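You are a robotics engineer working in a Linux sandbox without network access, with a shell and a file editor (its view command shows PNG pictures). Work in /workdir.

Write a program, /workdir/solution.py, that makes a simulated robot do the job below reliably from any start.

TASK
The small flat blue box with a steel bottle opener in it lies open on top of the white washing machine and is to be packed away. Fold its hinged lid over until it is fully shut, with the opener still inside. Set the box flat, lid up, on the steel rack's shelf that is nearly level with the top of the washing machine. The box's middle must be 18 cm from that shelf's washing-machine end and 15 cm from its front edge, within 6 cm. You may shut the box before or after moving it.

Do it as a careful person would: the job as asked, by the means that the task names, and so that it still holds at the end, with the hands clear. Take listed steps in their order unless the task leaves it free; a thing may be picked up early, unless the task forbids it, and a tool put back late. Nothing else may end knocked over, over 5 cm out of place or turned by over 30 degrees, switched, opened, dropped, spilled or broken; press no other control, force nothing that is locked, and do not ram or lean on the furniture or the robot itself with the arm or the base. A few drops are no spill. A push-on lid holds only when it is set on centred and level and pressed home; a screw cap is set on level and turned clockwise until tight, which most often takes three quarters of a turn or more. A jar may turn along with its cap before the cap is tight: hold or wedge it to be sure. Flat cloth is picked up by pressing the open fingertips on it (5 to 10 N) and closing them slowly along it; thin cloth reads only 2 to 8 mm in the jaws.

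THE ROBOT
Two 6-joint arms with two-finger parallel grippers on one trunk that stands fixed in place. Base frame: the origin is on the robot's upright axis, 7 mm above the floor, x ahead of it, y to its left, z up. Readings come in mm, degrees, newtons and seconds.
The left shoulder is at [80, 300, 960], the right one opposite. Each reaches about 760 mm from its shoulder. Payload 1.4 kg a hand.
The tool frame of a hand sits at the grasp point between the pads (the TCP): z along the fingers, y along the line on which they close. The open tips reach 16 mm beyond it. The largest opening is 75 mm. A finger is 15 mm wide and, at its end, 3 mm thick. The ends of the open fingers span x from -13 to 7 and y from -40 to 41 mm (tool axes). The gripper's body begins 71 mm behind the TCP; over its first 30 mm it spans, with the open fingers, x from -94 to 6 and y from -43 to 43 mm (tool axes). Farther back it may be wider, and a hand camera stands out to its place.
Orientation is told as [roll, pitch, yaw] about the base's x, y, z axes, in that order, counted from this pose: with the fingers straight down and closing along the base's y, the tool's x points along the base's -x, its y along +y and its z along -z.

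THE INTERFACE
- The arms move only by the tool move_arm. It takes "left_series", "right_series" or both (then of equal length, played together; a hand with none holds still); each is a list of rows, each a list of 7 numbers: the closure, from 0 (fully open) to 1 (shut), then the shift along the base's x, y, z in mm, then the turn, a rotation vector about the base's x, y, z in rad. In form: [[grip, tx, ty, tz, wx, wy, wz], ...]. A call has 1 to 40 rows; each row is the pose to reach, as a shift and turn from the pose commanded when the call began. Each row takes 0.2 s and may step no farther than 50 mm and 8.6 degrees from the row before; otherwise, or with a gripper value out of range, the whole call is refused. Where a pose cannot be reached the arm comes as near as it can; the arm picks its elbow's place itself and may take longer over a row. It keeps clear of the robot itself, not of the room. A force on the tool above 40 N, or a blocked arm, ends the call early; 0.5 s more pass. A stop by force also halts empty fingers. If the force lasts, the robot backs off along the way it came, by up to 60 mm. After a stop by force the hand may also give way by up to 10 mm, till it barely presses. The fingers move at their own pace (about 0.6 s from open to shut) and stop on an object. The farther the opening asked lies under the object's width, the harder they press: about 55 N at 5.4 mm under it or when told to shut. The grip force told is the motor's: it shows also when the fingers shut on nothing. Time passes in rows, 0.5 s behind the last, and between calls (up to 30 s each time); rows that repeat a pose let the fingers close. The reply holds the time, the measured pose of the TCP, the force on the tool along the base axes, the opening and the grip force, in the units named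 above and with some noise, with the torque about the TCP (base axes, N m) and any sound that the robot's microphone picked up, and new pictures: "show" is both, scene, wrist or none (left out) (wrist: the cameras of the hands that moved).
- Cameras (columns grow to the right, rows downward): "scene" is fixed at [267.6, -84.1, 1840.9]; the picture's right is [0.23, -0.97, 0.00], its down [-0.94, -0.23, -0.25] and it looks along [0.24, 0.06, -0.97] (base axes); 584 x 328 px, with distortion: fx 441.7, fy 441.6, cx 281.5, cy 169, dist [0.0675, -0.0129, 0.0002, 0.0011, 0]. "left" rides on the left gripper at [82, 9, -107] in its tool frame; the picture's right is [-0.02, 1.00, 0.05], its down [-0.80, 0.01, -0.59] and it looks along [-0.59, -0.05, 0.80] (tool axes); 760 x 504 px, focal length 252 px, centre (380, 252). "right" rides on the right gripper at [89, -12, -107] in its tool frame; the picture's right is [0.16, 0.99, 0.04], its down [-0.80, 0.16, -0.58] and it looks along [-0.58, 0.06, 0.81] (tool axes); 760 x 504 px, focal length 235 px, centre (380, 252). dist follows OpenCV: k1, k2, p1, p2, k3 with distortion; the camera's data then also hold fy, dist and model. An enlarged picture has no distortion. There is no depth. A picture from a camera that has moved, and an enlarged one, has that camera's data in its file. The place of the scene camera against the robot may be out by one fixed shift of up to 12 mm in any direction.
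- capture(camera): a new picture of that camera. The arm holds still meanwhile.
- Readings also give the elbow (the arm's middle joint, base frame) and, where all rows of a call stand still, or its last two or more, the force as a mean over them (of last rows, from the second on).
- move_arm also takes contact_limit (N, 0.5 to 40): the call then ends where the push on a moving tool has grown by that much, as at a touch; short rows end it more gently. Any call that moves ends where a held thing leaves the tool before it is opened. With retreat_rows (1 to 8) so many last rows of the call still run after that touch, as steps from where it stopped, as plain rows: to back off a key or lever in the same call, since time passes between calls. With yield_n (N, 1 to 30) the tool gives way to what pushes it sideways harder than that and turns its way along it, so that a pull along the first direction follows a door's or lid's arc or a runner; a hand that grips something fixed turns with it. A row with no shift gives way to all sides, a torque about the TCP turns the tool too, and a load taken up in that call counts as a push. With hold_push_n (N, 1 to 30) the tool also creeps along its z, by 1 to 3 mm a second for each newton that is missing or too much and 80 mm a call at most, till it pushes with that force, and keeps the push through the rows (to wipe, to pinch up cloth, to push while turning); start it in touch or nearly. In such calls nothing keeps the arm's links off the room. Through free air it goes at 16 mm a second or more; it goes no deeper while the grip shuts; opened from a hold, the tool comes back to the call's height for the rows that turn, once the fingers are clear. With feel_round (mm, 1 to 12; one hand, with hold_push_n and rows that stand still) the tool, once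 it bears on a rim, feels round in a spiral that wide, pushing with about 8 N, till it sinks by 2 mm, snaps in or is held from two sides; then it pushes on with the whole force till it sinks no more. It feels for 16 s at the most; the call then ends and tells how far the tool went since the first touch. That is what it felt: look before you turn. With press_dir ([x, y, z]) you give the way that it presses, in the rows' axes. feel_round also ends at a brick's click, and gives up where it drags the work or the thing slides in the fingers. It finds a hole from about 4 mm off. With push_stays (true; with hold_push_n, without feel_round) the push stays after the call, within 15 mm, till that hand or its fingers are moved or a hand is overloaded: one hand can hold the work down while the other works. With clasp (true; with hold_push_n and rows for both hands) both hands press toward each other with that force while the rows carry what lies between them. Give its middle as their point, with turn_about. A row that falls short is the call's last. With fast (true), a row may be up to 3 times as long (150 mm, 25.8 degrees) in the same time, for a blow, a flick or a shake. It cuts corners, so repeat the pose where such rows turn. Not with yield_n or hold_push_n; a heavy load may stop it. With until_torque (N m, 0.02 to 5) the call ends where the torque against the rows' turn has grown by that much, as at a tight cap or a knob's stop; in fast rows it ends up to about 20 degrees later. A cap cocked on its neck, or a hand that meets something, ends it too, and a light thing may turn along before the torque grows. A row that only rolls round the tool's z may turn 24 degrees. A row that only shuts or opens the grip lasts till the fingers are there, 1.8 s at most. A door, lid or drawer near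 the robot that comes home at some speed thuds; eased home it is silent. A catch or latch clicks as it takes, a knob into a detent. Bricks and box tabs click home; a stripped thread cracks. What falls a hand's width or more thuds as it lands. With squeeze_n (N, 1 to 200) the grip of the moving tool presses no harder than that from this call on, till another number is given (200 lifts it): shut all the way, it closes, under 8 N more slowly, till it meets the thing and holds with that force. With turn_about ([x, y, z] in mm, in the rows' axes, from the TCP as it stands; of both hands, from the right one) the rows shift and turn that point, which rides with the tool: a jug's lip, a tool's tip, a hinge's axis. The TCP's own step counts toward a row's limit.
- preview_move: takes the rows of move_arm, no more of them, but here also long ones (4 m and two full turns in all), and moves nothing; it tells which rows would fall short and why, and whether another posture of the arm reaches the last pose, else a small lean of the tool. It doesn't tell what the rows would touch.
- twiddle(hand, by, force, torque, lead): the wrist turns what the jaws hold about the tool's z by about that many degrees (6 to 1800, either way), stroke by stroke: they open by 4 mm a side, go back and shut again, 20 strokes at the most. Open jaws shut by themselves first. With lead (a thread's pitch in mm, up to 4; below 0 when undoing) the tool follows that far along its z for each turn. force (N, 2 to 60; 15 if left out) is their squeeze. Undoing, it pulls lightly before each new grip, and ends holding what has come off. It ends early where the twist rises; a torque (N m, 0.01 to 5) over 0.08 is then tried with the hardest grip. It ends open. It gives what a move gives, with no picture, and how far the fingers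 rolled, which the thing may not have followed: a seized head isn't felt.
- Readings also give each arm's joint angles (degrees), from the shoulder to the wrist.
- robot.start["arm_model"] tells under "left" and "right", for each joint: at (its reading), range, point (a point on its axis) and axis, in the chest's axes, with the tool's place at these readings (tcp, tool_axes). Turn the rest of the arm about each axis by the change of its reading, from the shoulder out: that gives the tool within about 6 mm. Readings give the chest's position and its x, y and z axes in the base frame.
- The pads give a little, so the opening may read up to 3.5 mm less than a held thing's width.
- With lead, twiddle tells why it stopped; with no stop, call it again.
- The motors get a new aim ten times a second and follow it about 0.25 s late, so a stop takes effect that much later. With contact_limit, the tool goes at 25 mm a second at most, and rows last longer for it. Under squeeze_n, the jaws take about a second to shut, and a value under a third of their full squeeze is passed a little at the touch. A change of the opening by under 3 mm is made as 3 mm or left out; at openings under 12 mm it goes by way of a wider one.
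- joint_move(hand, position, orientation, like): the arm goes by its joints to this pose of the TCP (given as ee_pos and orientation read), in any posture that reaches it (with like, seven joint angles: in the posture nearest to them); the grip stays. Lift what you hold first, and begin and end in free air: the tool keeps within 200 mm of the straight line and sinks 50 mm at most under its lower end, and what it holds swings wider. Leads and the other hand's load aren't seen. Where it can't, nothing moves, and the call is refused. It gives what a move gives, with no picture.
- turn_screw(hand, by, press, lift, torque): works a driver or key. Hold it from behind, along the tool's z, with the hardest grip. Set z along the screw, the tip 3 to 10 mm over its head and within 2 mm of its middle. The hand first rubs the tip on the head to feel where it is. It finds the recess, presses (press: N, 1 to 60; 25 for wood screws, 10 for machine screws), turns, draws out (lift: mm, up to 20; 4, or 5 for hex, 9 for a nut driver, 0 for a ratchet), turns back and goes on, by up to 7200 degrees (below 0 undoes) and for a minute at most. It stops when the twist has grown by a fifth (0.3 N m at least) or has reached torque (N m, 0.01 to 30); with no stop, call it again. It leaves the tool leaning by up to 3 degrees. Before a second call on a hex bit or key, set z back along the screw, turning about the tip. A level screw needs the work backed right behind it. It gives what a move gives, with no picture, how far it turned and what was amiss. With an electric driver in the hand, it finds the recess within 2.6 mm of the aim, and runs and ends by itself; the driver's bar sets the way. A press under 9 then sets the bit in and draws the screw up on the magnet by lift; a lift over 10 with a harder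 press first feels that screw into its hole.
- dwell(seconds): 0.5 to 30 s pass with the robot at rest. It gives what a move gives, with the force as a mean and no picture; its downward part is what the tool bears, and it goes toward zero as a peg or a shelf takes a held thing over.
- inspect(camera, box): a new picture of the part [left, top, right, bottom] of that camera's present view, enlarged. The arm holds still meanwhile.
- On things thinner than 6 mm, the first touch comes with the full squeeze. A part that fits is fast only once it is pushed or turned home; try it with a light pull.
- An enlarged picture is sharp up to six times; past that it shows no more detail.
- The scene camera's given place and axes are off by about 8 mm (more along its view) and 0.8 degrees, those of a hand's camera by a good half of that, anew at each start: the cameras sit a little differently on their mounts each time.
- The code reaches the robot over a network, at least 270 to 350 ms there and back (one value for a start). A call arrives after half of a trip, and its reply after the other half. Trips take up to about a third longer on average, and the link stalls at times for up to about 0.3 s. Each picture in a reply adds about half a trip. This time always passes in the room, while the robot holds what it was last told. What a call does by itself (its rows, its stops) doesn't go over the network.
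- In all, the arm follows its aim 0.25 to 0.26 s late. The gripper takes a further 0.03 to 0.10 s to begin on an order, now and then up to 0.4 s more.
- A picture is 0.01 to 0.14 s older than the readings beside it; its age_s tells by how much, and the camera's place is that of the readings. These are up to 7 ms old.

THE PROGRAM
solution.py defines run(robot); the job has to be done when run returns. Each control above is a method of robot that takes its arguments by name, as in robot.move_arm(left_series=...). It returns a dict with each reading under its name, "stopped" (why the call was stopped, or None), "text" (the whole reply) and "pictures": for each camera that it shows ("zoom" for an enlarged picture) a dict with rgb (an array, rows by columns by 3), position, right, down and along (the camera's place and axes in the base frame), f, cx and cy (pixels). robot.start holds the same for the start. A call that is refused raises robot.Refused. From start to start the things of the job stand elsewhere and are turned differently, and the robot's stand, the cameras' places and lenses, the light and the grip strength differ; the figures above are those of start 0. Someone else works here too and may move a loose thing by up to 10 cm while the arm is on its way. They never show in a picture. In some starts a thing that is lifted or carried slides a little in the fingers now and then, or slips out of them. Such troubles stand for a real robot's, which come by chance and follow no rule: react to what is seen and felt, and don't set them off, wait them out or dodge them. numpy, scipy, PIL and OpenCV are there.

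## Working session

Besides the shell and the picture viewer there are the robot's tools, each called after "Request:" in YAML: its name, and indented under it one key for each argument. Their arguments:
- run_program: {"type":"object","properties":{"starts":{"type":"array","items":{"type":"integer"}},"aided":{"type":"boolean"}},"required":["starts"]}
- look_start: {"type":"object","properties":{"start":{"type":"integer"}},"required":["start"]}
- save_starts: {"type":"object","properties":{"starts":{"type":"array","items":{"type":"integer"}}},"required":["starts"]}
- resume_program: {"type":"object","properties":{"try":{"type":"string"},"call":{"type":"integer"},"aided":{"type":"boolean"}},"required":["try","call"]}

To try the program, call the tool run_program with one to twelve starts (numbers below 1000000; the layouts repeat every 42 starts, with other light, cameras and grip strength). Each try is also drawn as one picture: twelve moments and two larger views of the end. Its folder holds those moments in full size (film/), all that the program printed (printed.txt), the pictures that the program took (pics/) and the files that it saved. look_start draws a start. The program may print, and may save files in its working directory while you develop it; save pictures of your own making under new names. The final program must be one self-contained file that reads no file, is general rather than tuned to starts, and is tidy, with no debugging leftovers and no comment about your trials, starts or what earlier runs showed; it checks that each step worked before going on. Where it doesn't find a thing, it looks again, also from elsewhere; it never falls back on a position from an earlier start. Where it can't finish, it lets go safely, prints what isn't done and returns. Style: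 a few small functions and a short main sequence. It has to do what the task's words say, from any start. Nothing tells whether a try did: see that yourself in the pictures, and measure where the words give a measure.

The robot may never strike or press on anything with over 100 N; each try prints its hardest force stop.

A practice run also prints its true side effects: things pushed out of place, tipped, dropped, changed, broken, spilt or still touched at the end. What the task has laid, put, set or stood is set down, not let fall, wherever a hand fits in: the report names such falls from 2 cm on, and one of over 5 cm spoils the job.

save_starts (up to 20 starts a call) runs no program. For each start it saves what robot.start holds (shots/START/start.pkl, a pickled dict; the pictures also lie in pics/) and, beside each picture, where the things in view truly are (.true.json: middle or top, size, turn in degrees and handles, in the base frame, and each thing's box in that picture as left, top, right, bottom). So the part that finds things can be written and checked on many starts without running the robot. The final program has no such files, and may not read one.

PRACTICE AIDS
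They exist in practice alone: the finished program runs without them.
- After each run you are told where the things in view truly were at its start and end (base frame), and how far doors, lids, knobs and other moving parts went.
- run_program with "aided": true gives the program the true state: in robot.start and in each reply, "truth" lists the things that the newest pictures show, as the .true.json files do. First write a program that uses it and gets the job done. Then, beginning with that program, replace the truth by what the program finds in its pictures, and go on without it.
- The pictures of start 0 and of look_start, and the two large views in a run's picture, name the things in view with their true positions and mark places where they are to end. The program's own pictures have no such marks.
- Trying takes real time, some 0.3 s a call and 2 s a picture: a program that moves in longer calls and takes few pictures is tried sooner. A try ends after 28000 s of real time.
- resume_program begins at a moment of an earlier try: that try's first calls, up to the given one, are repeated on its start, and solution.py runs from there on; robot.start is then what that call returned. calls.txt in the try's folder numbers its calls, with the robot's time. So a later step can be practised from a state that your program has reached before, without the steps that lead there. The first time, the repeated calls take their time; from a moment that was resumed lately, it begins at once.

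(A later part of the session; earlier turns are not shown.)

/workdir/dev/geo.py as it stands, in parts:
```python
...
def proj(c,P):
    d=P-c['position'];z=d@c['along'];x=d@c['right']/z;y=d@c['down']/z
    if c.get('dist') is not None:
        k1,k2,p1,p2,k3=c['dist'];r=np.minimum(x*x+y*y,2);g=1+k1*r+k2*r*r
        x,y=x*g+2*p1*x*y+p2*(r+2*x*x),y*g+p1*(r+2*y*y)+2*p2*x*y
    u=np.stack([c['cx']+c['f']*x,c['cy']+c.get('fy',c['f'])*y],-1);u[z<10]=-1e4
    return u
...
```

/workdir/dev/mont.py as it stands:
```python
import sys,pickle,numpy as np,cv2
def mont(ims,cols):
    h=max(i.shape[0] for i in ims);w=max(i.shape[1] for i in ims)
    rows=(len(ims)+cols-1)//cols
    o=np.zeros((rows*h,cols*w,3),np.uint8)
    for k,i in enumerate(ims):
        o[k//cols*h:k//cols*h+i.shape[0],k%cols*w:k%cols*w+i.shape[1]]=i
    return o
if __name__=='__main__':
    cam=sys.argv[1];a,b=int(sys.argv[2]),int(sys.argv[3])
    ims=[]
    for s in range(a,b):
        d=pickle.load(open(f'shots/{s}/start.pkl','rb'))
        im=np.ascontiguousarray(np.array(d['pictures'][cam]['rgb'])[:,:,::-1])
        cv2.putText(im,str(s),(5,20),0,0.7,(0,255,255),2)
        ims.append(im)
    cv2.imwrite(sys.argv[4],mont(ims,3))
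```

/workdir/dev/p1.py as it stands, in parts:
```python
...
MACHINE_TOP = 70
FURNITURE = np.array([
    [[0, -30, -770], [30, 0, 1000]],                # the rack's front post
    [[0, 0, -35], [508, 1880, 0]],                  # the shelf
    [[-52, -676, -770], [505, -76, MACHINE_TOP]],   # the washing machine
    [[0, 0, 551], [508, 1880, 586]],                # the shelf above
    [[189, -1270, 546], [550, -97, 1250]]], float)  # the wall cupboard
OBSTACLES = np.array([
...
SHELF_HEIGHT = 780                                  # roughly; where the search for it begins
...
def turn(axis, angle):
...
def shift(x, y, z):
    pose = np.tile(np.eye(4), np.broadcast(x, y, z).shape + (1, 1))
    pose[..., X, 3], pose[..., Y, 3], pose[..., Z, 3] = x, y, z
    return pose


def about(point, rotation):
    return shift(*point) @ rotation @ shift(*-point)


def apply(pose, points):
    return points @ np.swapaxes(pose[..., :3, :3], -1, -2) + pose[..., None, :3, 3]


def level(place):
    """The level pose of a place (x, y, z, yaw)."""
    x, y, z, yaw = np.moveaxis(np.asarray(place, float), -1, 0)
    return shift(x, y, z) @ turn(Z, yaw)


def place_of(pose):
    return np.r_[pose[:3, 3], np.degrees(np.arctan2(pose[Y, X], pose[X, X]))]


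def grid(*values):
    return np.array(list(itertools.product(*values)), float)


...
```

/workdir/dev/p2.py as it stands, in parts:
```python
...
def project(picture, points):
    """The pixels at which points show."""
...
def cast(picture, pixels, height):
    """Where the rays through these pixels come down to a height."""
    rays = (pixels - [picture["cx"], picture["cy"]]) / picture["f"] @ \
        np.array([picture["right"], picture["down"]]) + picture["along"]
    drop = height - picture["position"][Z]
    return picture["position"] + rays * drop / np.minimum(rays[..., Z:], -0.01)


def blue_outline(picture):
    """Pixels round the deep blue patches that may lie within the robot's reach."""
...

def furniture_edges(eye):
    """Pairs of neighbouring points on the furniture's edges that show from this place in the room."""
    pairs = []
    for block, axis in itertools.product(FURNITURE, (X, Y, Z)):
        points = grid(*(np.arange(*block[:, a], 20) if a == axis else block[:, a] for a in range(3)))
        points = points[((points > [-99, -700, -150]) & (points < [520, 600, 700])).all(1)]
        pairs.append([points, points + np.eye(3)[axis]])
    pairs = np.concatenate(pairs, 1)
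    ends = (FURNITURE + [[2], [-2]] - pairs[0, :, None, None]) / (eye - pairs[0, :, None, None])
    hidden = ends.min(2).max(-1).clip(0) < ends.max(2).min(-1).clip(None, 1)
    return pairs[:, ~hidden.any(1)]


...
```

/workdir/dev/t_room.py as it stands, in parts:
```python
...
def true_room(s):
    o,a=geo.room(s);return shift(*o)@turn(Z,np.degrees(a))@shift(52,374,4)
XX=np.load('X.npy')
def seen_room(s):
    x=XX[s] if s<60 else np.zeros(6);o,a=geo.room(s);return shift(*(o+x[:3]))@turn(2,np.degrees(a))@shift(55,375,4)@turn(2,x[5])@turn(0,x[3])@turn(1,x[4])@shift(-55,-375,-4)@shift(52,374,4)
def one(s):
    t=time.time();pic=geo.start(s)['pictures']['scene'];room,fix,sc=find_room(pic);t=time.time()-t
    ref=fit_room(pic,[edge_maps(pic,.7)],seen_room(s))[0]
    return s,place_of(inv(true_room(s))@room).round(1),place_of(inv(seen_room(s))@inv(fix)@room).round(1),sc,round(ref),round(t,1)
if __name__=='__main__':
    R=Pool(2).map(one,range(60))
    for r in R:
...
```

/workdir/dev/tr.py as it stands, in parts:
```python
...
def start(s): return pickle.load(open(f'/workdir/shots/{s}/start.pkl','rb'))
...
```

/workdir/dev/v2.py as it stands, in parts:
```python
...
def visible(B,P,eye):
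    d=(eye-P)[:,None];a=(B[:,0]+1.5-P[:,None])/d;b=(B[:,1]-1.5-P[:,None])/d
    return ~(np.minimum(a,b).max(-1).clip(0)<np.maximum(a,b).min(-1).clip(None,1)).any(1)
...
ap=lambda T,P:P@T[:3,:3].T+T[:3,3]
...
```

View /workdir/dev/m1.png

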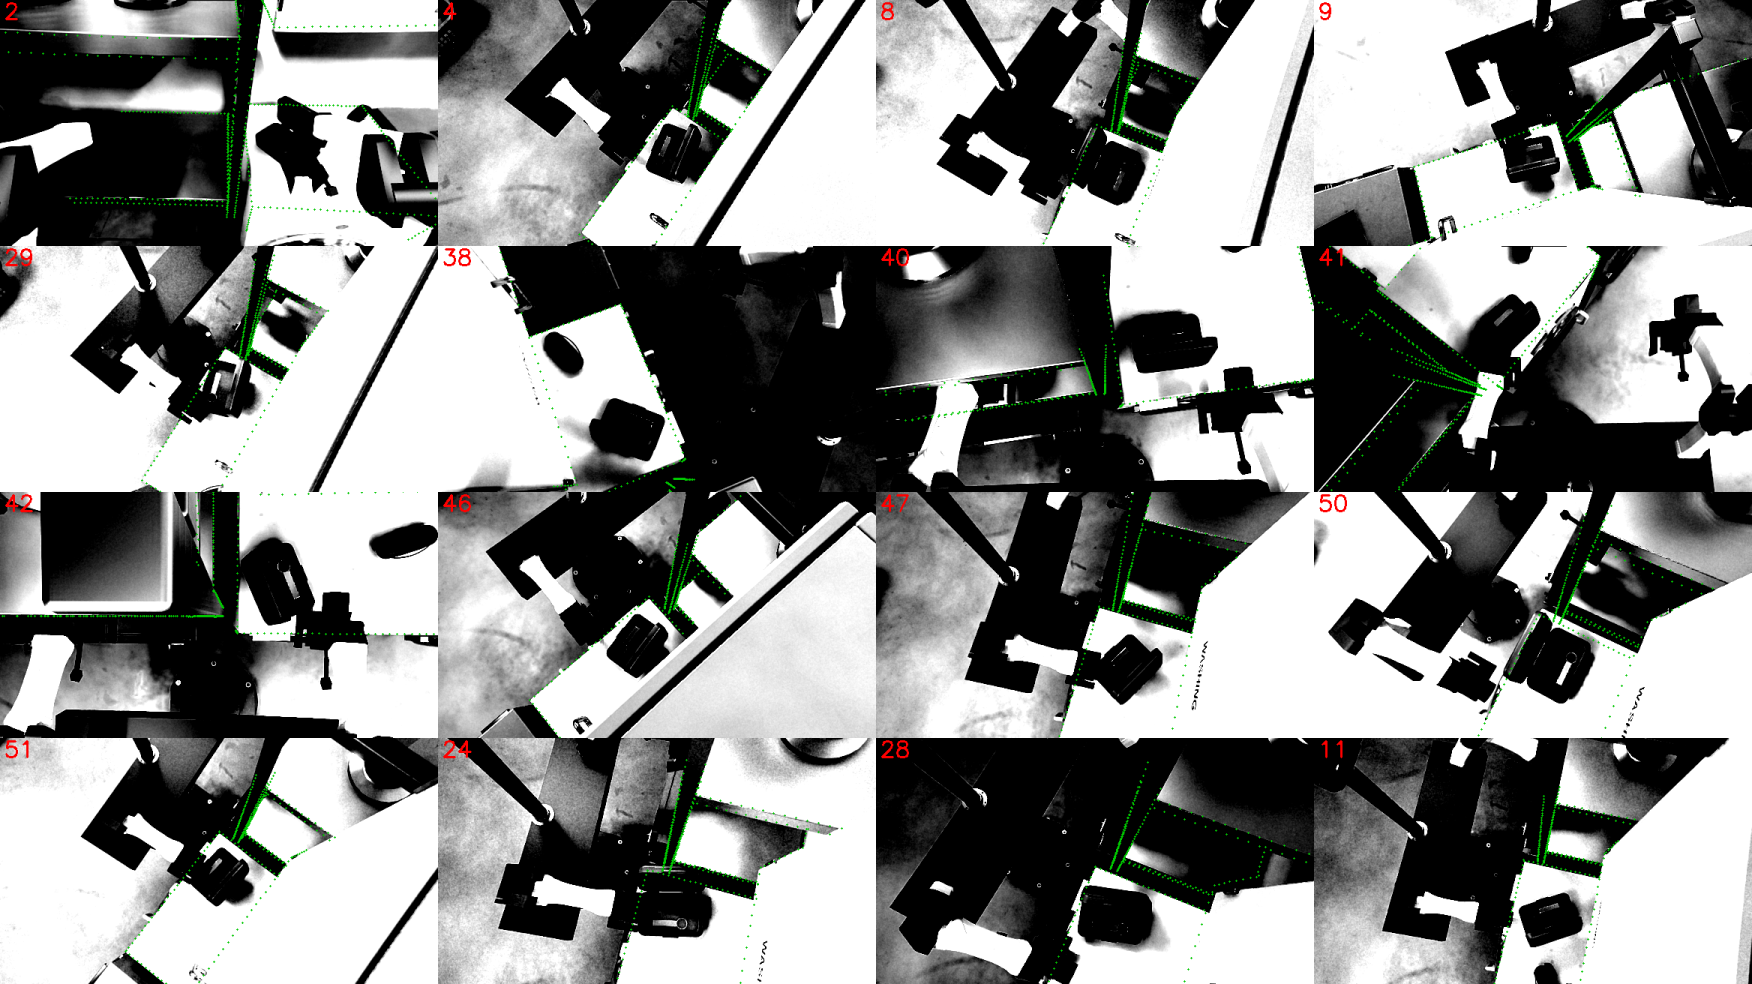

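```bash
cd /workdir/dev && python - <<'E'
s=open('p2.py').read()
s=s[:s.index('def furniture_edges')]
s+='''def furniture_edges():
    """Pairs of neighbouring points on the furniture's edges round the place of work."""
    pairs = []
    for block, axis in itertools.product(FURNITURE, (X, Y, Z)):
        points = grid(*(np.arange(*block[:, a], 20) if a == axis else block[:, a] for a in range(3)))
        points = points[((points > [-99, -700, -150]) & (points < [520, 600, 700])).all(1)]
        pairs.append([points, points + np.eye(3)[axis]])
    return np.concatenate(pairs, 1)


EDGES = furniture_edges()


def in_view(picture, room, points):
    """Which of these points in the room the furniture leaves in view."""
    points = points[:, None, None]
    ends = (FURNITURE + [[2], [-2]] - points) / (apply(inv(room), picture["position"]) - points)
    return (ends.min(2).max(-1).clip(0) >= ends.max(2).min(-1).clip(None, 1)).all(1)


def edge_maps(picture, blur):
    """How clearly each pixel lies on an edge, for each of twelve directions of the edge."""
    grey = cv2.GaussianBlur(np.log(np.float32(picture["rgb"]).mean(-1) + 15), (0, 0), 0.8)
    down, right = np.gradient(grey)
    off = np.arctan2(down, right) - np.radians(np.arange(0, 181, 15))[:, None, None]
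    maps = np.tanh(np.sqrt(np.hypot(down, right) / 0.08)) * (np.sin(off) ** 16 - 0.2)
    return np.array([cv2.GaussianBlur(m, (0, 0), blur) for m in maps])


def edge_score(picture, maps, edges, rooms):
    here, there = (project(picture, apply(rooms, points)) for points in edges)
    right, down = np.moveaxis(there - here, -1, 0)
    direction = np.degrees(np.arctan2(down, right)) % 180 / 15
    clearness = map_coordinates(maps, [direction, here[..., 1], here[..., 0]], order=1)
    return (clearness * np.minimum(3 * np.hypot(right, down), 1)).sum(-1)


def fit_room(picture, maps, room):
    """Moves the room till its edges lie on the picture's. Gives the score and the room."""
    def seen(x):
        return room @ level(x[:4] * [40, 40, 18, 4]) @ turn(X, x[4]) @ turn(Y, x[5])

    x = np.zeros(6)
    for sharper in maps:
        edges = EDGES[:, in_view(picture, seen(x), EDGES[0])]
        fit = minimize(lambda x: 0.5 * x @ x - edge_score(picture, sharper, edges, seen(x)), x,
                       method="L-BFGS-B", options={"eps": 1e-3, "maxiter": 25})
        x = fit.x
    return -fit.fun, seen(x)


def find_room(picture):
    """The room's frame, from the furniture's edges round the box in a scene picture, and the
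    turn that sets the scene camera's axes right."""
    spot = cast(picture, blue_outline(picture).mean(0), SHELF_HEIGHT + MACHINE_TOP + 60)
    maps = [edge_maps(picture, blur) for blur in (3, 1.5, 0.7)]
    rooms = level(grid([spot[X]], [spot[Y]], [SHELF_HEIGHT], range(-70, 71, 2)))[:, None] @ \\
        level(grid(range(-420, 20, 15), range(100, 600, 15), [0], [0]))
    rooms = rooms[(apply(inv(rooms), grid([180], [-420, 420], [0]))[..., X] < 0).all(-1)]
    open_edges = EDGES[:, (EDGES[0, :, X] < 300) & (EDGES[0, :, Z] >= 0) & (EDGES[0, :, Z] < 540)]
    scores = np.concatenate([edge_score(picture, maps[0], open_edges[:, ::2], some)
                             for some in np.array_split(rooms, 40)])
    fits = []
    for _ in range(8):
        room = rooms[scores.argmax()]
        scores[norm((rooms - room) * [400, 0, 0, 1], axis=(1, 2)) < 28] = -np.inf
        fits.append(fit_room(picture, maps, room))
    room = max(fits, key=lambda fit: fit[0])[1]
    tilt = np.degrees(room[:2, Z])
    righting = about(picture["position"], turn(X, tilt[Y]) @ turn(Y, -tilt[X]))
    return level(place_of(righting @ room)), righting, [round(f[0]) for f in fits]
'''
open('p2.py','w').write(s)
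E
python - <<'E'
exec(open('t_room.py').read().split("def one")[0])
print(sorted(int(apply(inv(true_room(s)),grid([180],[-420,420],[0]))[:,0].max()) for s in range(42)))
print([apply(inv(true_room(s)),geo.start(s)['pictures']['scene']['position']).astype(int).tolist()[0] for s in (4,9,29,46,51,42)])
E
time python t_room.py
```

```text
[-361, -343, -337, -327, -326, -318, -316, -284, -276, -266, -263, -254, -253, -252, -247, -244, -238, -238, -237, -224, -223, -223, -222, -216, -215, -199, -197, -197, -193, -190, -190, -187, -124, -120, -118, -107, -48, -45, -43, -22, -17, 35]
[[205, -436, 1369], [136, -255, 1419], [164, -443, 1362], [204, -282, 1411], [115, -297, 1412], [-3, -54, 1102]]
4 [ 23.2 -20.7  21.1   0.4] [ 0.8 -2.8 -4.1  0.1] [71, 29, 70, 46, 45, 69, 27, 39] 72 3.3
46 [180.8 305.4  18.3 -13.3] [224.4 286.    4.  -13.3] [0, 0, 35, 27, 0, 0, 0, 3] 58 2.1
47 [34.2 13.8  2.3  0.6] [ 26.    0.9 -25.8   0.7] [53, 75, 74, 76, 28, 74, 69, 74] 78 3.0
[ 2.85 -1.1   4.65 -0.1 ] [24.3 40.5 10.   1.8] [5.05 7.2  7.25 0.45]
[ 1.    0.45  2.9  -0.1 ] [28.8 37.7 12.   1.7] [1.6  1.75 8.3  0.25]
3.3466666666666662 [35.  61.8 87.5]
real	1m55.402s
user	3m34.734s
sys	0m2.034s
```

```bash
cd /workdir/dev && python - <<'E'
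s=open('p2.py').read()
a=s.index('def in_view');b=s.index('def edge_maps')
s=s[:a]+'''def edges_in_view(eye):
    """The edges that the furniture leaves in view from a place in the room."""
    points = EDGES[0, :, None, None]
    ends = (FURNITURE + [[2], [-2]] - points) / (eye - points)
    return EDGES[:, (ends.min(2).max(-1).clip(0) >= ends.max(2).min(-1).clip(None, 1)).all(1)]


'''+s[b:]
s=s.replace('EDGES[:, in_view(picture, seen(x), EDGES[0])]','edges_in_view(apply(inv(seen(x)), picture["position"]))').replace('[40, 40, 18, 4]','[40, 40, 7, 4]')
a=s.index('    rooms = rooms[(apply');b=s.index('    fits = []\n    for _ in range(8)')
s=s[:a]+'''    rooms = rooms[(apply(inv(rooms), grid([100], [-400, 400], [0]))[..., X] < 0).all(-1)]
    eyes, scores = apply(inv(rooms), picture["position"][None])[:, 0], np.zeros(len(rooms))
    for cell in np.unique(eyes // 80, axis=0):
        near = (eyes // 80 == cell).all(1)
        edges = edges_in_view(eyes[near].mean(0))
        scores[near] = edge_score(picture, maps[0], edges[:, ::2], rooms[near])
'''+s[b:]
open('p2.py','w').write(s)
E
time python t_room.py
```

```text
4 [ 24.  -16.7  12.6   0.5] [ -1.    0.5 -12.5   0.2] [68, 67, 45, 45, 67, 68, 31, 28] 72 3.1
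5 [36.2  6.1 -1.2  3.5] [ 23.9  -1.6 -42.    3.5] [74, 60, 56, 60, 66, 57, 60, 68] 65 3.9
8 [ 6.9 -8.4 -6.7 14.1] [ -2.6 -15.3 -20.7  14.7] [67, 58, 66, 57, 65, 57, 66, 31] 59 3.7
10 [-4.3  4.2 -2.3 -1. ] [  3.1   6.4 -18.1  -0.2] [84, 53, 83, 83, 66, 51, 42, 85] 94 5.1
11 [337.5  97.8  -0.4 -32.9] [326.7 107.2 -39.7 -32.6] [57, 65, 59, 71, 70, 57, 36, 57] 64 3.7
23 [-2.8  8.9  6.8 -1.1] [ 14.2   6.9 -31.1  -1.6] [89, 89, 65, 89, 92, 68, 67, 92] 103 4.3
27 [12.8  1.7  6.1 -1.6] [-2.6  0.7 21.5 -0.6] [90, 67, 43, 67, 60, 54, 48, 63] 102 4.7
28 [ 1.  -9.1  3.9  2.6] [-0.4 -3.9  5.4  2.2] [77, 67, 57, 50, 47, 54, 56, 58] 63 4.3
47 [34.2 17.7 -1.4  0.7] [ 26.2   1.6 -30.5   0.8] [75, 69, 67, 69, 67, 75, 52, 57] 78 3.5
51 [21.9 13.6  3.9 -0.3] [  0.8  -3.1 -10.7   0.2] [63, 62, 62, 63, 62, 62, 61, 59] 66 2.7
55 [41.8 -2.9  8.7  2.1] [ 28.7  -5.8 -23.3   1.4] [60, 70, 60, 36, 48, 57, 28, 44] 64 4.0
[2.9  2.55 2.25 0.05] [44.  14.9  5.5  4.7] [5.6 6.6 4.1 0.5]
[ 1.5   0.7   0.05 -0.2 ] [41.9 17.3 16.3  4.7] [ 1.9  2.  10.3  0.3]
4.551666666666666 [42. 63. 87.]
real	2m33.171s
user	4m46.724s
sys	0m2.748s
```

Request:
save_starts:
  starts: [60,61,62,63,64,65,66,67,68,69,70,71,72,73,74,75,76,77,78,79]

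```text
shots/60: start.pkl, pics/000_scene.true.json, pics/000_right.true.json, pics/000_left.true.json
shots/61: start.pkl, pics/000_scene.true.json, pics/000_right.true.json, pics/000_left.true.json
shots/62: start.pkl, pics/000_scene.true.json, pics/000_right.true.json, pics/000_left.true.json
shots/63: start.pkl, pics/000_scene.true.json, pics/000_right.true.json, pics/000_left.true.json
shots/64: start.pkl, pics/000_scene.true.json, pics/000_right.true.json, pics/000_left.true.json
shots/65: start.pkl, pics/000_scene.true.json, pics/000_right.true.json, pics/000_left.true.json
shots/66: start.pkl, pics/000_scene.true.json, pics/000_right.true.json, pics/000_left.true.json
shots/67: start.pkl, pics/000_scene.true.json, pics/000_right.true.json, pics/000_left.true.json
shots/68: start.pkl, pics/000_scene.true.json, pics/000_right.true.json, pics/000_left.true.json
shots/69: start.pkl, pics/000_scene.true.json, pics/000_right.true.json, pics/000_left.true.json
shots/70: start.pkl, pics/000_scene.true.json, pics/000_right.true.json, pics/000_left.true.json
shots/71: start.pkl, pics/000_scene.true.json, pics/000_right.true.json, pics/000_left.true.json
shots/72: start.pkl, pics/000_scene.true.json, pics/000_right.true.json, pics/000_left.true.json
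shots/73: start.pkl, pics/000_scene.true.json, pics/000_right.true.json, pics/000_left.true.json
shots/74: start.pkl, pics/000_scene.true.json, pics/000_right.true.json, pics/000_left.true.json
shots/75: start.pkl, pics/000_scene.true.json, pics/000_right.true.json, pics/000_left.true.json
shots/76: start.pkl, pics/000_scene.true.json, pics/000_right.true.json, pics/000_left.true.json
shots/77: start.pkl, pics/000_scene.true.json, pics/000_right.true.json, pics/000_left.true.json
shots/78: start.pkl, pics/000_scene.true.json, pics/000_right.true.json, pics/000_left.true.json
shots/79: start.pkl, pics/000_scene.true.json, pics/000_right.true.json, pics/000_left.true.json
```

```bash
cd /workdir/dev && cat > t_ov.py <<'E'
exec(open('t_room.py').read().split("def one")[0])
from mont import mont
ims=[];k=3
for s in map(int,sys.argv[1:]):
    picture=geo.start(s)['pictures']['scene']
    im=cv2.resize(np.uint8((picture['rgb'][:,:,::-1]/255)**.7*255),None,fx=k,fy=k,interpolation=cv2.INTER_CUBIC)
    room=seen_room(s)
    for u in (project(picture,apply(room,edges_in_view(apply(inv(room),picture['position']))[0])).clip(-99,999)+.5)*k: cv2.circle(im,(int(u[0]),int(u[1])),1,(0,255,0),-1)
    c=int(project(picture,apply(room,np.array([[100.,0,300]])))[0,0]*k);c=np.clip(c,450,im.shape[1]-450)
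    im=im[:750,c-450:c+450].copy()
    cv2.putText(im,str(s),(5,25),0,1,(0,0,255),2)
    ims.append(im)
cv2.imwrite('m1.png',mont(ims,2))
E
python t_ov.py 5 8 45 2
```

```text
(no output)
```

View /workdir/dev/m1.png

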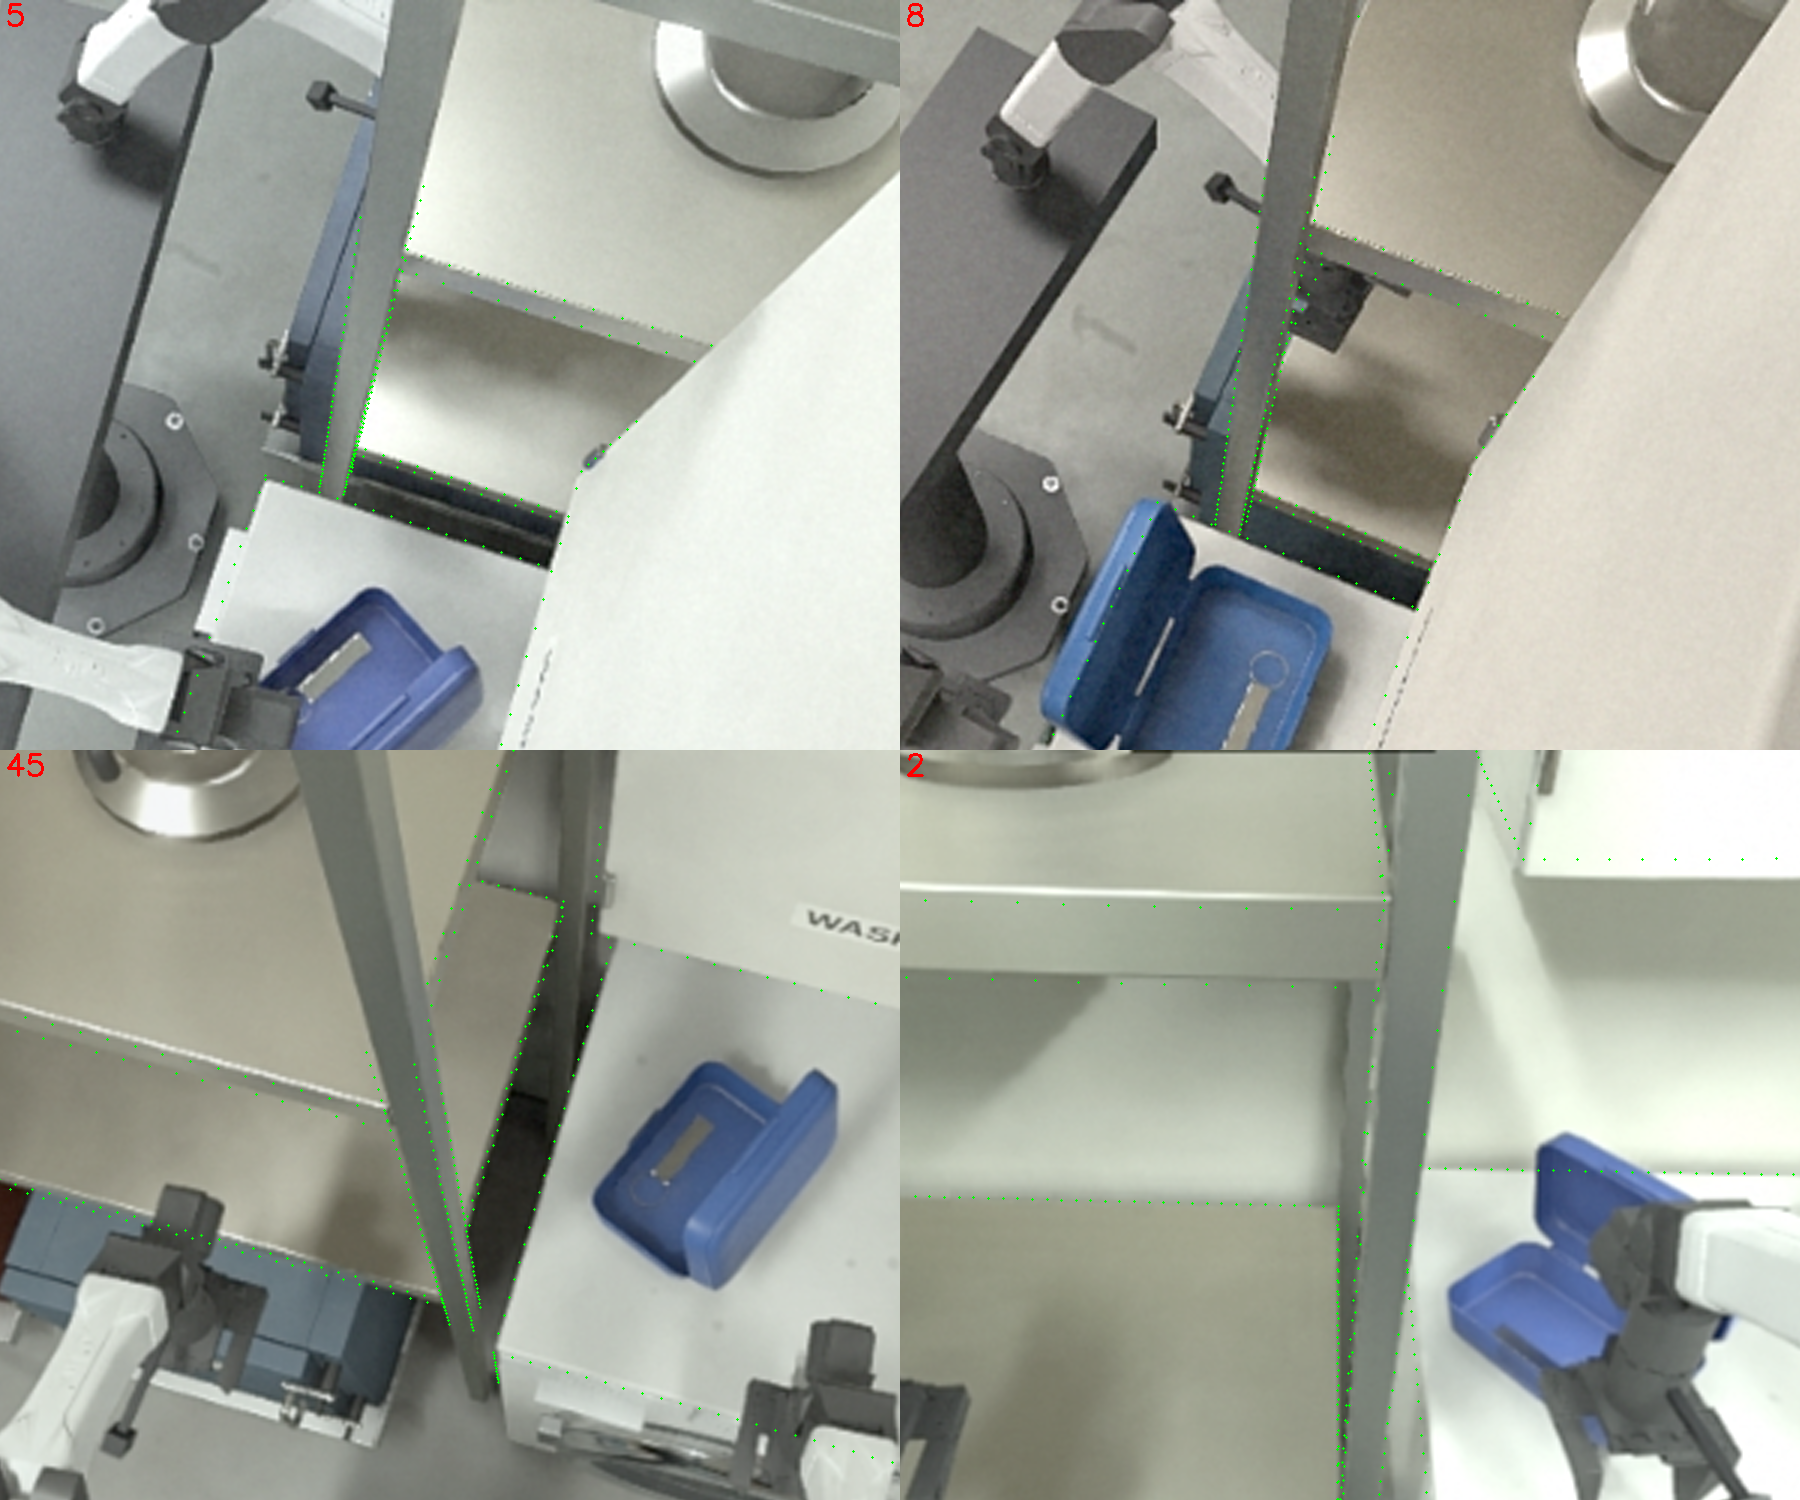

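```bash
cd /workdir/dev && cat > v3.py <<'E'
exec(open('t_room.py').read().split("XX=")[0])
N=80
S=[geo.start(s)['pictures']['scene'] for s in range(N)]
G=[cv2.GaussianBlur(np.log(c['rgb'].astype(np.float32).mean(2)+15),(0,0),.7) for c in S]
D=dict(px0=0,px1=30,py0=-30,py1=0,sx0=5,sx1=505,sy=0,sz=0,lip=35,mx0=-52,my0=-676,my1=-76,uz=586,cx=195,cy=-97,cz=530)
def blocks(d):
    d=dict(zip(D,d));g=lambda *k:[d[a] if isinstance(a,str) else a for a in k]
    return np.array([[g('px0','py0',-760),g('px1','py1',1000)],[g('sx0','sy',d['sz']-d['lip']),g('sx1',1300,'sz')],[g('mx0','my0',-760),g('sx1','my1',70)],[g('sx0','sy',d['uz']-d['lip']),g('sx1',1300,'uz')],[g('cx',-1270,'cz'),g(550,'cy',1250)]],float)
exec(open('v2.py').read().split('def edges')[1].split('S=[')[0].join(['def edges','']))
TR=[true_room(s) for s in range(N)]
def pose(s,x): return shift(*x[:3])@about(S[s]['position'],turn(0,x[3])@turn(1,x[4])@turn(2,x[5]))@TR[s]
d=np.array(list(D.values()),float);XS=np.zeros((N,6));proj=geo.proj;ap=apply
for it,k in enumerate((14,12,10,8,8,6,6,5,5,4,4,3,3,3)):
    M=[];P,A=edges(blocks(d))
    for s,c in enumerate(S):
        T=pose(s,XS[s]);u=proj(c,ap(T,P));t=proj(c,ap(T,P+A))-u;n=np.c_[t[:,1],-t[:,0]]/(np.hypot(*t.T)[:,None]+1e-9)
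        ok=visible(blocks(d),P,ap(np.linalg.inv(T),c['position'])[0])&A.any(1)&(u>3).all(1)&(u<[580,324]).all(1)&(P[:,2]>-300)&(P[:,2]<800)&(P[:,1]<1290)
        i=np.where(ok)[0];o=np.arange(-k,k+.1,.5);q=u[i,None]+o[:,None]*n[i,None];tt=n[i,None,::-1]*[1,-1]
        v=np.mean([map_coordinates(G[s],[(q+j*tt)[...,1],(q+j*tt)[...,0]],order=1,mode='nearest') for j in(-4,-2,0,2,4)],0)
        g=abs(np.gradient(v,axis=1))*2;j=(np.sqrt(g)*np.exp(-(o/k)**2/2)).argmax(1);w=g[np.arange(len(i)),j]>.02
        i=i[w];m=q[w,j[w]];n=n[i]
        f=least_squares(lambda x:np.r_[((proj(c,ap(pose(s,x),P[i]))-m)*n).sum(1),np.tile(x*[.05,.05,.05,.6,.6,.6],30)],XS[s],loss='cauchy',f_scale=k/4);XS[s]=f.x
        M.append((i,m,n))
    # joint Gauss-Newton step (Schur)
    H=np.eye(len(d))*1e-2;b=np.zeros(len(d));Ps=[edges(blocks(d+e))[0] for e in np.eye(len(d))*.1]
    rr=[]
    for s,(c,(i,m,n)) in enumerate(zip(S,M)):
        F=lambda x,P:((proj(c,ap(pose(s,x),P[i]))-m)*n).sum(1)
        r=F(XS[s],P);w=1/(1+(r/(k/4))**2);rr+=list(r)
        Jd=np.array([(F(XS[s],p)-r)*10 for p in Ps]).T;Jx=np.array([(F(XS[s]+e,P)-r)*100 for e in np.eye(6)*.01]).T
        pr=np.diag(30*np.array([.05,.05,.05,.6,.6,.6])**2);Hx=Jx.T*w@Jx+pr;C=Jd.T*w@Jx
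        H+=Jd.T*w@Jd-C@inv(Hx)@C.T;b+=Jd.T@(w*r)-C@inv(Hx)@(Jx.T@(w*r)+pr@XS[s])
    if it>1:d=d-inv(H)@b
    print(k,d.round(0),np.median(np.abs(rr)).round(2),np.mean(np.abs(rr)<1).round(3),XS.mean(0).round(1),XS.std(0).round(1))
print(dict(zip(D,d.round(1).tolist())));np.save('X.npy',np.array([pose(s,XS[s]) for s in range(N)]))
E
time python v3.py
```

```text
14 [   0.   30.  -30.    0.    5.  505.    0.    0.   35.  -52. -676.  -76.  586.  195.  -97.  530.] 1.24 0.426 [-0.9 -0.2  4.9  0.1  0.  -0. ] [6.6 9.  9.6 0.5 0.5 0.4]
12 [   0.   30.  -30.    0.    5.  505.    0.    0.   35.  -52. -676.  -76.  586.  195.  -97.  530.] 1.02 0.491 [-0.7 -1.   5.3  0.1  0.  -0. ] [ 7.4  9.  10.   0.5  0.5  0.5]
10 [  -0.   30.  -29.    1.    3.  502.    1.   -1.   34.  -54. -679.  -76.  586.  197.  -96.  529.] 0.95 0.534 [-0.3 -0.7  4.6  0.1  0.   0. ] [7.1 8.4 9.8 0.5 0.5 0.5]
8 [  -0.   30.  -28.    2.    2.  500.    2.    1.   34.  -54. -678.  -77.  586.  199.  -96.  528.] 0.73 0.615 [ 0.  -0.3 -0.2  0.1 -0.1  0. ] [6.  7.7 9.2 0.5 0.5 0.5]
8 [  -0.   29.  -28.    2.    1.  499.    2.    2.   35.  -54. -678.  -77.  585.  198.  -96.  528.] 0.63 0.643 [-0.4  0.  -0.9  0.1 -0.1 -0. ] [5.8 7.6 9.  0.5 0.5 0.5]
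6 [   0.   30.  -27.    2.    1.  499.    3.    2.   36.  -53. -677.  -77.  585.  199.  -95.  527.] 0.5 0.71 [-0.  -0.1 -0.7  0.1 -0.1 -0. ] [5.4 7.3 8.7 0.5 0.5 0.4]
6 [   1.   30.  -27.    2.    1.  499.    3.    2.   36.  -53. -677.  -77.  585.  199.  -95.  527.] 0.48 0.726 [-0.2 -0.  -0.3  0.1 -0.1 -0. ] [5.4 7.3 8.6 0.5 0.5 0.4]
5 [   1.   30.  -27.    2.    1.  500.    3.    2.   37.  -52. -677.  -77.  584.  199.  -95.  527.] 0.46 0.757 [-0.1 -0.  -0.2  0.1 -0.1 -0. ] [5.3 7.3 8.5 0.5 0.5 0.4]
5 [   1.   30.  -27.    2.    1.  500.    3.    2.   37.  -52. -678.  -77.  584.  200.  -95.  527.] 0.44 0.76 [-0.2  0.   0.   0.1 -0.1 -0.1] [5.3 7.2 8.5 0.5 0.5 0.4]
4 [   1.   30.  -27.    2.    1.  500.    3.    2.   37.  -52. -678.  -77.  584.  200.  -95.  526.] 0.43 0.795 [-0.1 -0.1  0.   0.1 -0.  -0. ] [5.2 7.3 8.4 0.5 0.5 0.4]
4 [   1.   30.  -27.    2.    1.  500.    3.    2.   37.  -51. -678.  -77.  584.  200.  -95.  526.] 0.42 0.802 [-0.1  0.1  0.2  0.1 -0.  -0. ] [5.2 7.3 8.5 0.5 0.5 0.4]
3 [   2.   31.  -27.    2.    1.  501.    3.    1.   37.  -51. -678.  -77.  584.  200.  -95.  526.] 0.38 0.845 [-0.   0.   0.1  0.1 -0.  -0. ] [4.9 7.3 8.4 0.5 0.5 0.4]
3 [   2.   31.  -27.    2.    1.  501.    3.    1.   38.  -51. -678.  -77.  584.  200.  -95.  526.] 0.35 0.852 [ 0.   0.1  0.1  0.1 -0.  -0. ] [4.9 7.4 8.5 0.5 0.5 0.4]
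3 [   2.   31.  -26.    2.    1.  501.    3.    1.   38.  -51. -678.  -77.  584.  200.  -95.  526.] 0.41 0.852 [-0.1  0.   0.2  0.1 -0.  -0. ] [4.9 7.3 8.4 0.5 0.5 0.4]
{'px0': 1.7, 'px1': 30.7, 'py0': -26.5, 'py1': 2.3, 'sx0': 1.3, 'sx1': 500.7, 'sy': 3.2, 'sz': 1.4, 'lip': 37.6, 'mx0': -51.1, 'my0': -677.5, 'my1': -77.0, 'uz': 583.7, 'cx': 200.4, 'cy': -95.2, 'cz': 525.7}
real	0m18.003s
user	0m15.497s
sys	0m0.532s
```

```bash
cd /workdir/dev && python - <<'E'
s=open('p1.py').read()
s=s.replace('[[0, 0, -35], [508, 1880, 0]], ','[[0, 0, -37], [500, 1880, 0]], ').replace('[[-52, -676, -770], [505, -76, MACHINE_TOP]]','[[-52, -680, -770], [500, -80, MACHINE_TOP]]').replace('[[0, 0, 551], [508, 1880, 586]]','[[0, 0, 546], [500, 1880, 583]]').replace('[[189, -1270, 546], [550, -97, 1250]]','[[199, -1270, 525], [500, -98, 1250]]')
open('p1.py','w').write(s)
s=open('t_room.py').read()
s=s.replace("@shift(52,374,4)\nXX","@shift(53,377,4.5)\nXX")
a=s.index('def seen_room');b=s.index('def one')
s=s[:a]+'def seen_room(s): return XX[s]@shift(1,3,.5) if s<80 else true_room(s)\n'+s[b:]
s=s.replace('range(60)','map(int,sys.argv[1:]) if sys.argv[1:] else range(80)')
open('t_room.py','w').write(s)
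s=open('p2.py').read()
s=s.replace('[40, 40, 7, 4]','[40, 40, 10, 4]')
open('p2.py','w').write(s)
E
time python t_room.py
```

```text
5 [37.   5.8 -1.4  3.3] [22.6 -7.2 -5.7  3.3] [74, 66, 55, 66, 65, 62, 62, 52] 67 3.6
8 [ 3.3 -9.  -6.5 13.8] [ -2.8 -20.8   8.9  14.5] [61, 44, 61, 58, 61, 43, 62, 59] 62 3.5
10 [-4.5  2.8 -2.9 -0.6] [  5.2   1.5 -12.1  -0.1] [92, 57, 90, 54, 56, 49, 67, 43] 102 5.8
11 [315.9  63.7  -3.6 -32.9] [309.1  71.8  -2.5 -32.6] [65, 64, 65, 58, 45, 45, 38, 70] 65 4.1
28 [ 1.8 -0.5  2.1  2. ] [ -3.   -4.9 -12.5   1.9] [72, 77, 70, 70, 69, 58, 58, 69] 72 4.3
46 [-296.9   95.    -3.6   -0. ] [-311.1   80.3   -1.5   -0. ] [76, 75, 74, 0, 0, 0, 75, 74] 60 2.7
50 [ 28.9  18.  -13.9   2.3] [ 19.3  29.4 -33.6   1.5] [61, 59, 73, 72, 72, 61, 60, 44] 51 4.2
53 [3.7 8.3 7.5 7.1] [ -2.1 -17.   -1.6   7.5] [65, 63, 63, 56, 63, 58, 52, 64] 64 3.8
55 [41.6 -9.2  9.4  1.8] [26.8 -3.8 -3.9  1.5] [69, 35, 68, 69, 36, 69, 74, 68] 70 3.8
63 [-25.1  20.2   0.3   0.1] [14.4  0.2  1.   0. ] [111, 83, 63, 98, 110, 63, 85, 111] 110 4.9
66 [-5.4  9.8  0.6 -3.9] [ 3.2 18.4  2.5 -4.7] [76, 70, 87, 70, 52, 79, 62, 66] 84 4.1
71 [-306.4  163.3    7.2    0.2] [-294.4  164.9   -0.1   -0. ] [61, 61, 61, 61, 60, 0, 59, 59] 64 3.1
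[1.75 1.15 0.9  0.  ] [60.1 23.1  7.7  4.2] [3.95 6.45 3.85 0.4 ]
[-0.4   0.    0.55  0.  ] [59.2 22.7  5.6  4.1] [0.95 0.7  2.45 0.1 ]
4.6225 [44.  70.9 97.5]
real	3m20.935s
user	6m20.003s
sys	0m3.050s
```

```bash
cd /workdir/dev && python - <<'E'
s=open('p2.py').read()
s=s[:s.index('def furniture_edges')]
s+='''def furniture_marks():
    """Points on the furniture, each with what shows there: an edge along x, y or z, or else
    something light (+) or dark (-)."""
    marks = [grid(range(-45, 60, 20), range(-670, -80, 45), [MACHINE_TOP], [0], [0], [0], [0.5]),
             grid(range(-45, 400, 25), (-120, -100, -88), [MACHINE_TOP], [0], [0], [0], [0.5]),
             grid(range(-45, 400, 25), (-72, -60, -45), [MACHINE_TOP], [0], [0], [0], [-0.5])]
    for block, axis in itertools.product(FURNITURE, (X, Y, Z)):
        spans = [np.arange(*block[:, a], 20) if a == axis else block[:, a] for a in (X, Y, Z)]
        marks.append(grid(*spans, *np.eye(4)[axis, :, None]))
    marks = np.concatenate(marks)
    return marks[((marks[:, :3] > [-99, -700, -1]) & (marks[:, :3] < [520, 600, 700])).all(1)]


MARKS = furniture_marks()


def marks_in_view(eye):
    """The marks that the furniture leaves in view from a place in the room."""
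    points = MARKS[:, None, None, :3]
    ends = (FURNITURE + [[0.01], [-0.01]] - points) / (eye - points)
    behind = np.where(points[..., 0, Z] == MACHINE_TOP, 0, -0.01)
    return MARKS[(ends.min(2).max(-1).clip(behind) >= ends.max(2).min(-1).clip(None, 1)).all(1)]


def mark_maps(picture, blur, white):
    """How clearly each pixel lies on an edge, for each direction of the edge, and how light it is."""
    grey = cv2.GaussianBlur(np.log(np.float32(picture["rgb"]).mean(-1) + 15), (0, 0), 0.8)
    down, right = np.gradient(grey)
    off = np.arctan2(down, right) - np.radians(np.arange(0, 181, 15))[:, None, None]
    maps = np.tanh(np.sqrt(np.hypot(down, right) / 0.05)) * (np.sin(off) ** 16 - 0.2)
    white = np.percentile(map_coordinates(grey, project(picture, white).T[::-1], order=0), 75)
    light = np.tanh((grey - white + 0.4) / 0.3)
    return np.array([cv2.GaussianBlur(m, (0, 0), blur) for m in (*maps, light)])


def mark_score(picture, maps, marks, rooms):
    here = project(picture, apply(rooms, marks[:, :3]))
    right, down = np.moveaxis(project(picture, apply(rooms, marks[:, :3] + marks[:, 3:6])) - here, -1, 0)
    layer = np.where(marks[:, 6], 13, np.degrees(np.arctan2(down, right)) % 180 / 15)
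    weight = marks[:, 6] + np.minimum(3 * np.hypot(right, down), 1) * np.where(marks[:, Z] == MACHINE_TOP, 2, 1)
    return (weight * map_coordinates(maps, [layer, here[..., 1], here[..., 0]], order=1)).sum(-1)


def fit_room(picture, maps, room):
    """Moves the room till its marks match the picture. Gives the score and the room."""
    def seen(x):
        return room @ level(x[:4] * [40, 40, 10, 4]) @ turn(X, x[4]) @ turn(Y, x[5])

    x = np.zeros(6)
    for sharper in maps:
        marks = marks_in_view(apply(inv(seen(x)), picture["position"]))
        fit = minimize(lambda x: 0.5 * x @ x - mark_score(picture, sharper, marks, seen(x)), x,
                       method="L-BFGS-B", options={"eps": 1e-3, "maxiter": 25})
        x = fit.x
    return -fit.fun, seen(x)


def find_room(picture):
    """The room's frame, from the furniture round the box in a scene picture, and the turn that
    sets the scene camera's axes right."""
    spot = cast(picture, blue_outline(picture).mean(0), SHELF_HEIGHT + MACHINE_TOP + 60)
    white = spot + grid(range(-180, 181, 20), range(-180, 181, 20), [-60])
    maps = [mark_maps(picture, blur, white) for blur in (3, 1.5, 0.7)]
    rooms = level(grid([spot[X]], [spot[Y]], [SHELF_HEIGHT], range(-70, 71, 2)))[:, None] @ \\
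        level(grid(range(-420, 20, 15), range(100, 600, 15), [0], [0]))
    rooms = rooms[(apply(inv(rooms), grid([100], [-400, 400], [0]))[..., X] < 0).all(-1)]
    eyes, scores = apply(inv(rooms), picture["position"][None])[:, 0], np.zeros(len(rooms))
    for cell in np.unique(eyes // 80, axis=0):
        near = (eyes // 80 == cell).all(1)
        scores[near] = mark_score(picture, maps[0], marks_in_view(eyes[near].mean(0))[::2], rooms[near])
    fits = []
    for _ in range(8):
        room = rooms[scores.argmax()]
        scores[norm((rooms - room) * [400, 0, 0, 1], axis=(1, 2)) < 28] = -np.inf
        fits.append(fit_room(picture, maps, room))
    room = max(fits, key=lambda fit: fit[0])[1]
    tilt = np.degrees(room[:2, Z])
    righting = about(picture["position"], turn(X, tilt[Y]) @ turn(Y, -tilt[X]))
    return level(place_of(righting @ room)), righting, [round(f[0]) for f in fits], maps
'''
open('p2.py','w').write(s)
s=open('t_room.py').read()
s=s.replace('room,fix,sc=','room,fix,sc,maps=').replace('[edge_maps(pic,.7)]','maps[2:]')
open('t_room.py','w').write(s)
E
time python t_room.py 5 8 10 11 28 46 50 53 55 66 71 38 40 2
```

```text
[-0.85 -3.35  0.2   0.1 ] [8.  7.3 7.  0.5] [5.55 4.35 3.95 0.5 ]
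[ 0.5 -1.2 -1.1  0. ] [2.7 6.9 4.7 0.1] [1.1  1.55 3.4  0.1 ]
4.421428571428572 [ 60.   86.4 112.5]
real	0m38.143s
user	1m1.853s
sys	0m0.798s
```

Request:
save_starts:
  starts: [80,81,82,83,84,85,86,87,88,89,90,91,92,93,94,95,96,97,98,99]

```text
shots/80: start.pkl, pics/000_scene.true.json, pics/000_right.true.json, pics/000_left.true.json
shots/81: start.pkl, pics/000_scene.true.json, pics/000_right.true.json, pics/000_left.true.json
shots/82: start.pkl, pics/000_scene.true.json, pics/000_right.true.json, pics/000_left.true.json
shots/83: start.pkl, pics/000_scene.true.json, pics/000_right.true.json, pics/000_left.true.json
shots/84: start.pkl, pics/000_scene.true.json, pics/000_right.true.json, pics/000_left.true.json
shots/85: start.pkl, pics/000_scene.true.json, pics/000_right.true.json, pics/000_left.true.json
shots/86: start.pkl, pics/000_scene.true.json, pics/000_right.true.json, pics/000_left.true.json
shots/87: start.pkl, pics/000_scene.true.json, pics/000_right.true.json, pics/000_left.true.json
shots/88: start.pkl, pics/000_scene.true.json, pics/000_right.true.json, pics/000_left.true.json
shots/89: start.pkl, pics/000_scene.true.json, pics/000_right.true.json, pics/000_left.true.json
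shots/90: start.pkl, pics/000_scene.true.json, pics/000_right.true.json, pics/000_left.true.json
shots/91: start.pkl, pics/000_scene.true.json, pics/000_right.true.json, pics/000_left.true.json
shots/92: start.pkl, pics/000_scene.true.json, pics/000_right.true.json, pics/000_left.true.json
shots/93: start.pkl, pics/000_scene.true.json, pics/000_right.true.json, pics/000_left.true.json
shots/94: start.pkl, pics/000_scene.true.json, pics/000_right.true.json, pics/000_left.true.json
shots/95: start.pkl, pics/000_scene.true.json, pics/000_right.true.json, pics/000_left.true.json
shots/96: start.pkl, pics/000_scene.true.json, pics/000_right.true.json, pics/000_left.true.json
shots/97: start.pkl, pics/000_scene.true.json, pics/000_right.true.json, pics/000_left.true.json
shots/98: start.pkl, pics/000_scene.true.json, pics/000_right.true.json, pics/000_left.true.json
shots/99: start.pkl, pics/000_scene.true.json, pics/000_right.true.json, pics/000_left.true.json
```

Request:
save_starts:
  starts: [100,101,102,103,104,105,106,107,108,109,110,111,112,113,114,115,116,117,118,119]

```text
shots/100: start.pkl, pics/000_scene.true.json, pics/000_right.true.json, pics/000_left.true.json
shots/101: start.pkl, pics/000_scene.true.json, pics/000_right.true.json, pics/000_left.true.json
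shots/102: start.pkl, pics/000_scene.true.json, pics/000_right.true.json, pics/000_left.true.json
shots/103: start.pkl, pics/000_scene.true.json, pics/000_right.true.json, pics/000_left.true.json
shots/104: start.pkl, pics/000_scene.true.json, pics/000_right.true.json, pics/000_left.true.json
shots/105: start.pkl, pics/000_scene.true.json, pics/000_right.true.json, pics/000_left.true.json
shots/106: start.pkl, pics/000_scene.true.json, pics/000_right.true.json, pics/000_left.true.json
shots/107: start.pkl, pics/000_scene.true.json, pics/000_right.true.json, pics/000_left.true.json
shots/108: start.pkl, pics/000_scene.true.json, pics/000_right.true.json, pics/000_left.true.json
shots/109: start.pkl, pics/000_scene.true.json, pics/000_right.true.json, pics/000_left.true.json
shots/110: start.pkl, pics/000_scene.true.json, pics/000_right.true.json, pics/000_left.true.json
shots/111: start.pkl, pics/000_scene.true.json, pics/000_right.true.json, pics/000_left.true.json
shots/112: start.pkl, pics/000_scene.true.json, pics/000_right.true.json, pics/000_left.true.json
shots/113: start.pkl, pics/000_scene.true.json, pics/000_right.true.json, pics/000_left.true.json
shots/114: start.pkl, pics/000_scene.true.json, pics/000_right.true.json, pics/000_left.true.json
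shots/115: start.pkl, pics/000_scene.true.json, pics/000_right.true.json, pics/000_left.true.json
shots/116: start.pkl, pics/000_scene.true.json, pics/000_right.true.json, pics/000_left.true.json
shots/117: start.pkl, pics/000_scene.true.json, pics/000_right.true.json, pics/000_left.true.json
shots/118: start.pkl, pics/000_scene.true.json, pics/000_right.true.json, pics/000_left.true.json
shots/119: start.pkl, pics/000_scene.true.json, pics/000_right.true.json, pics/000_left.true.json
```

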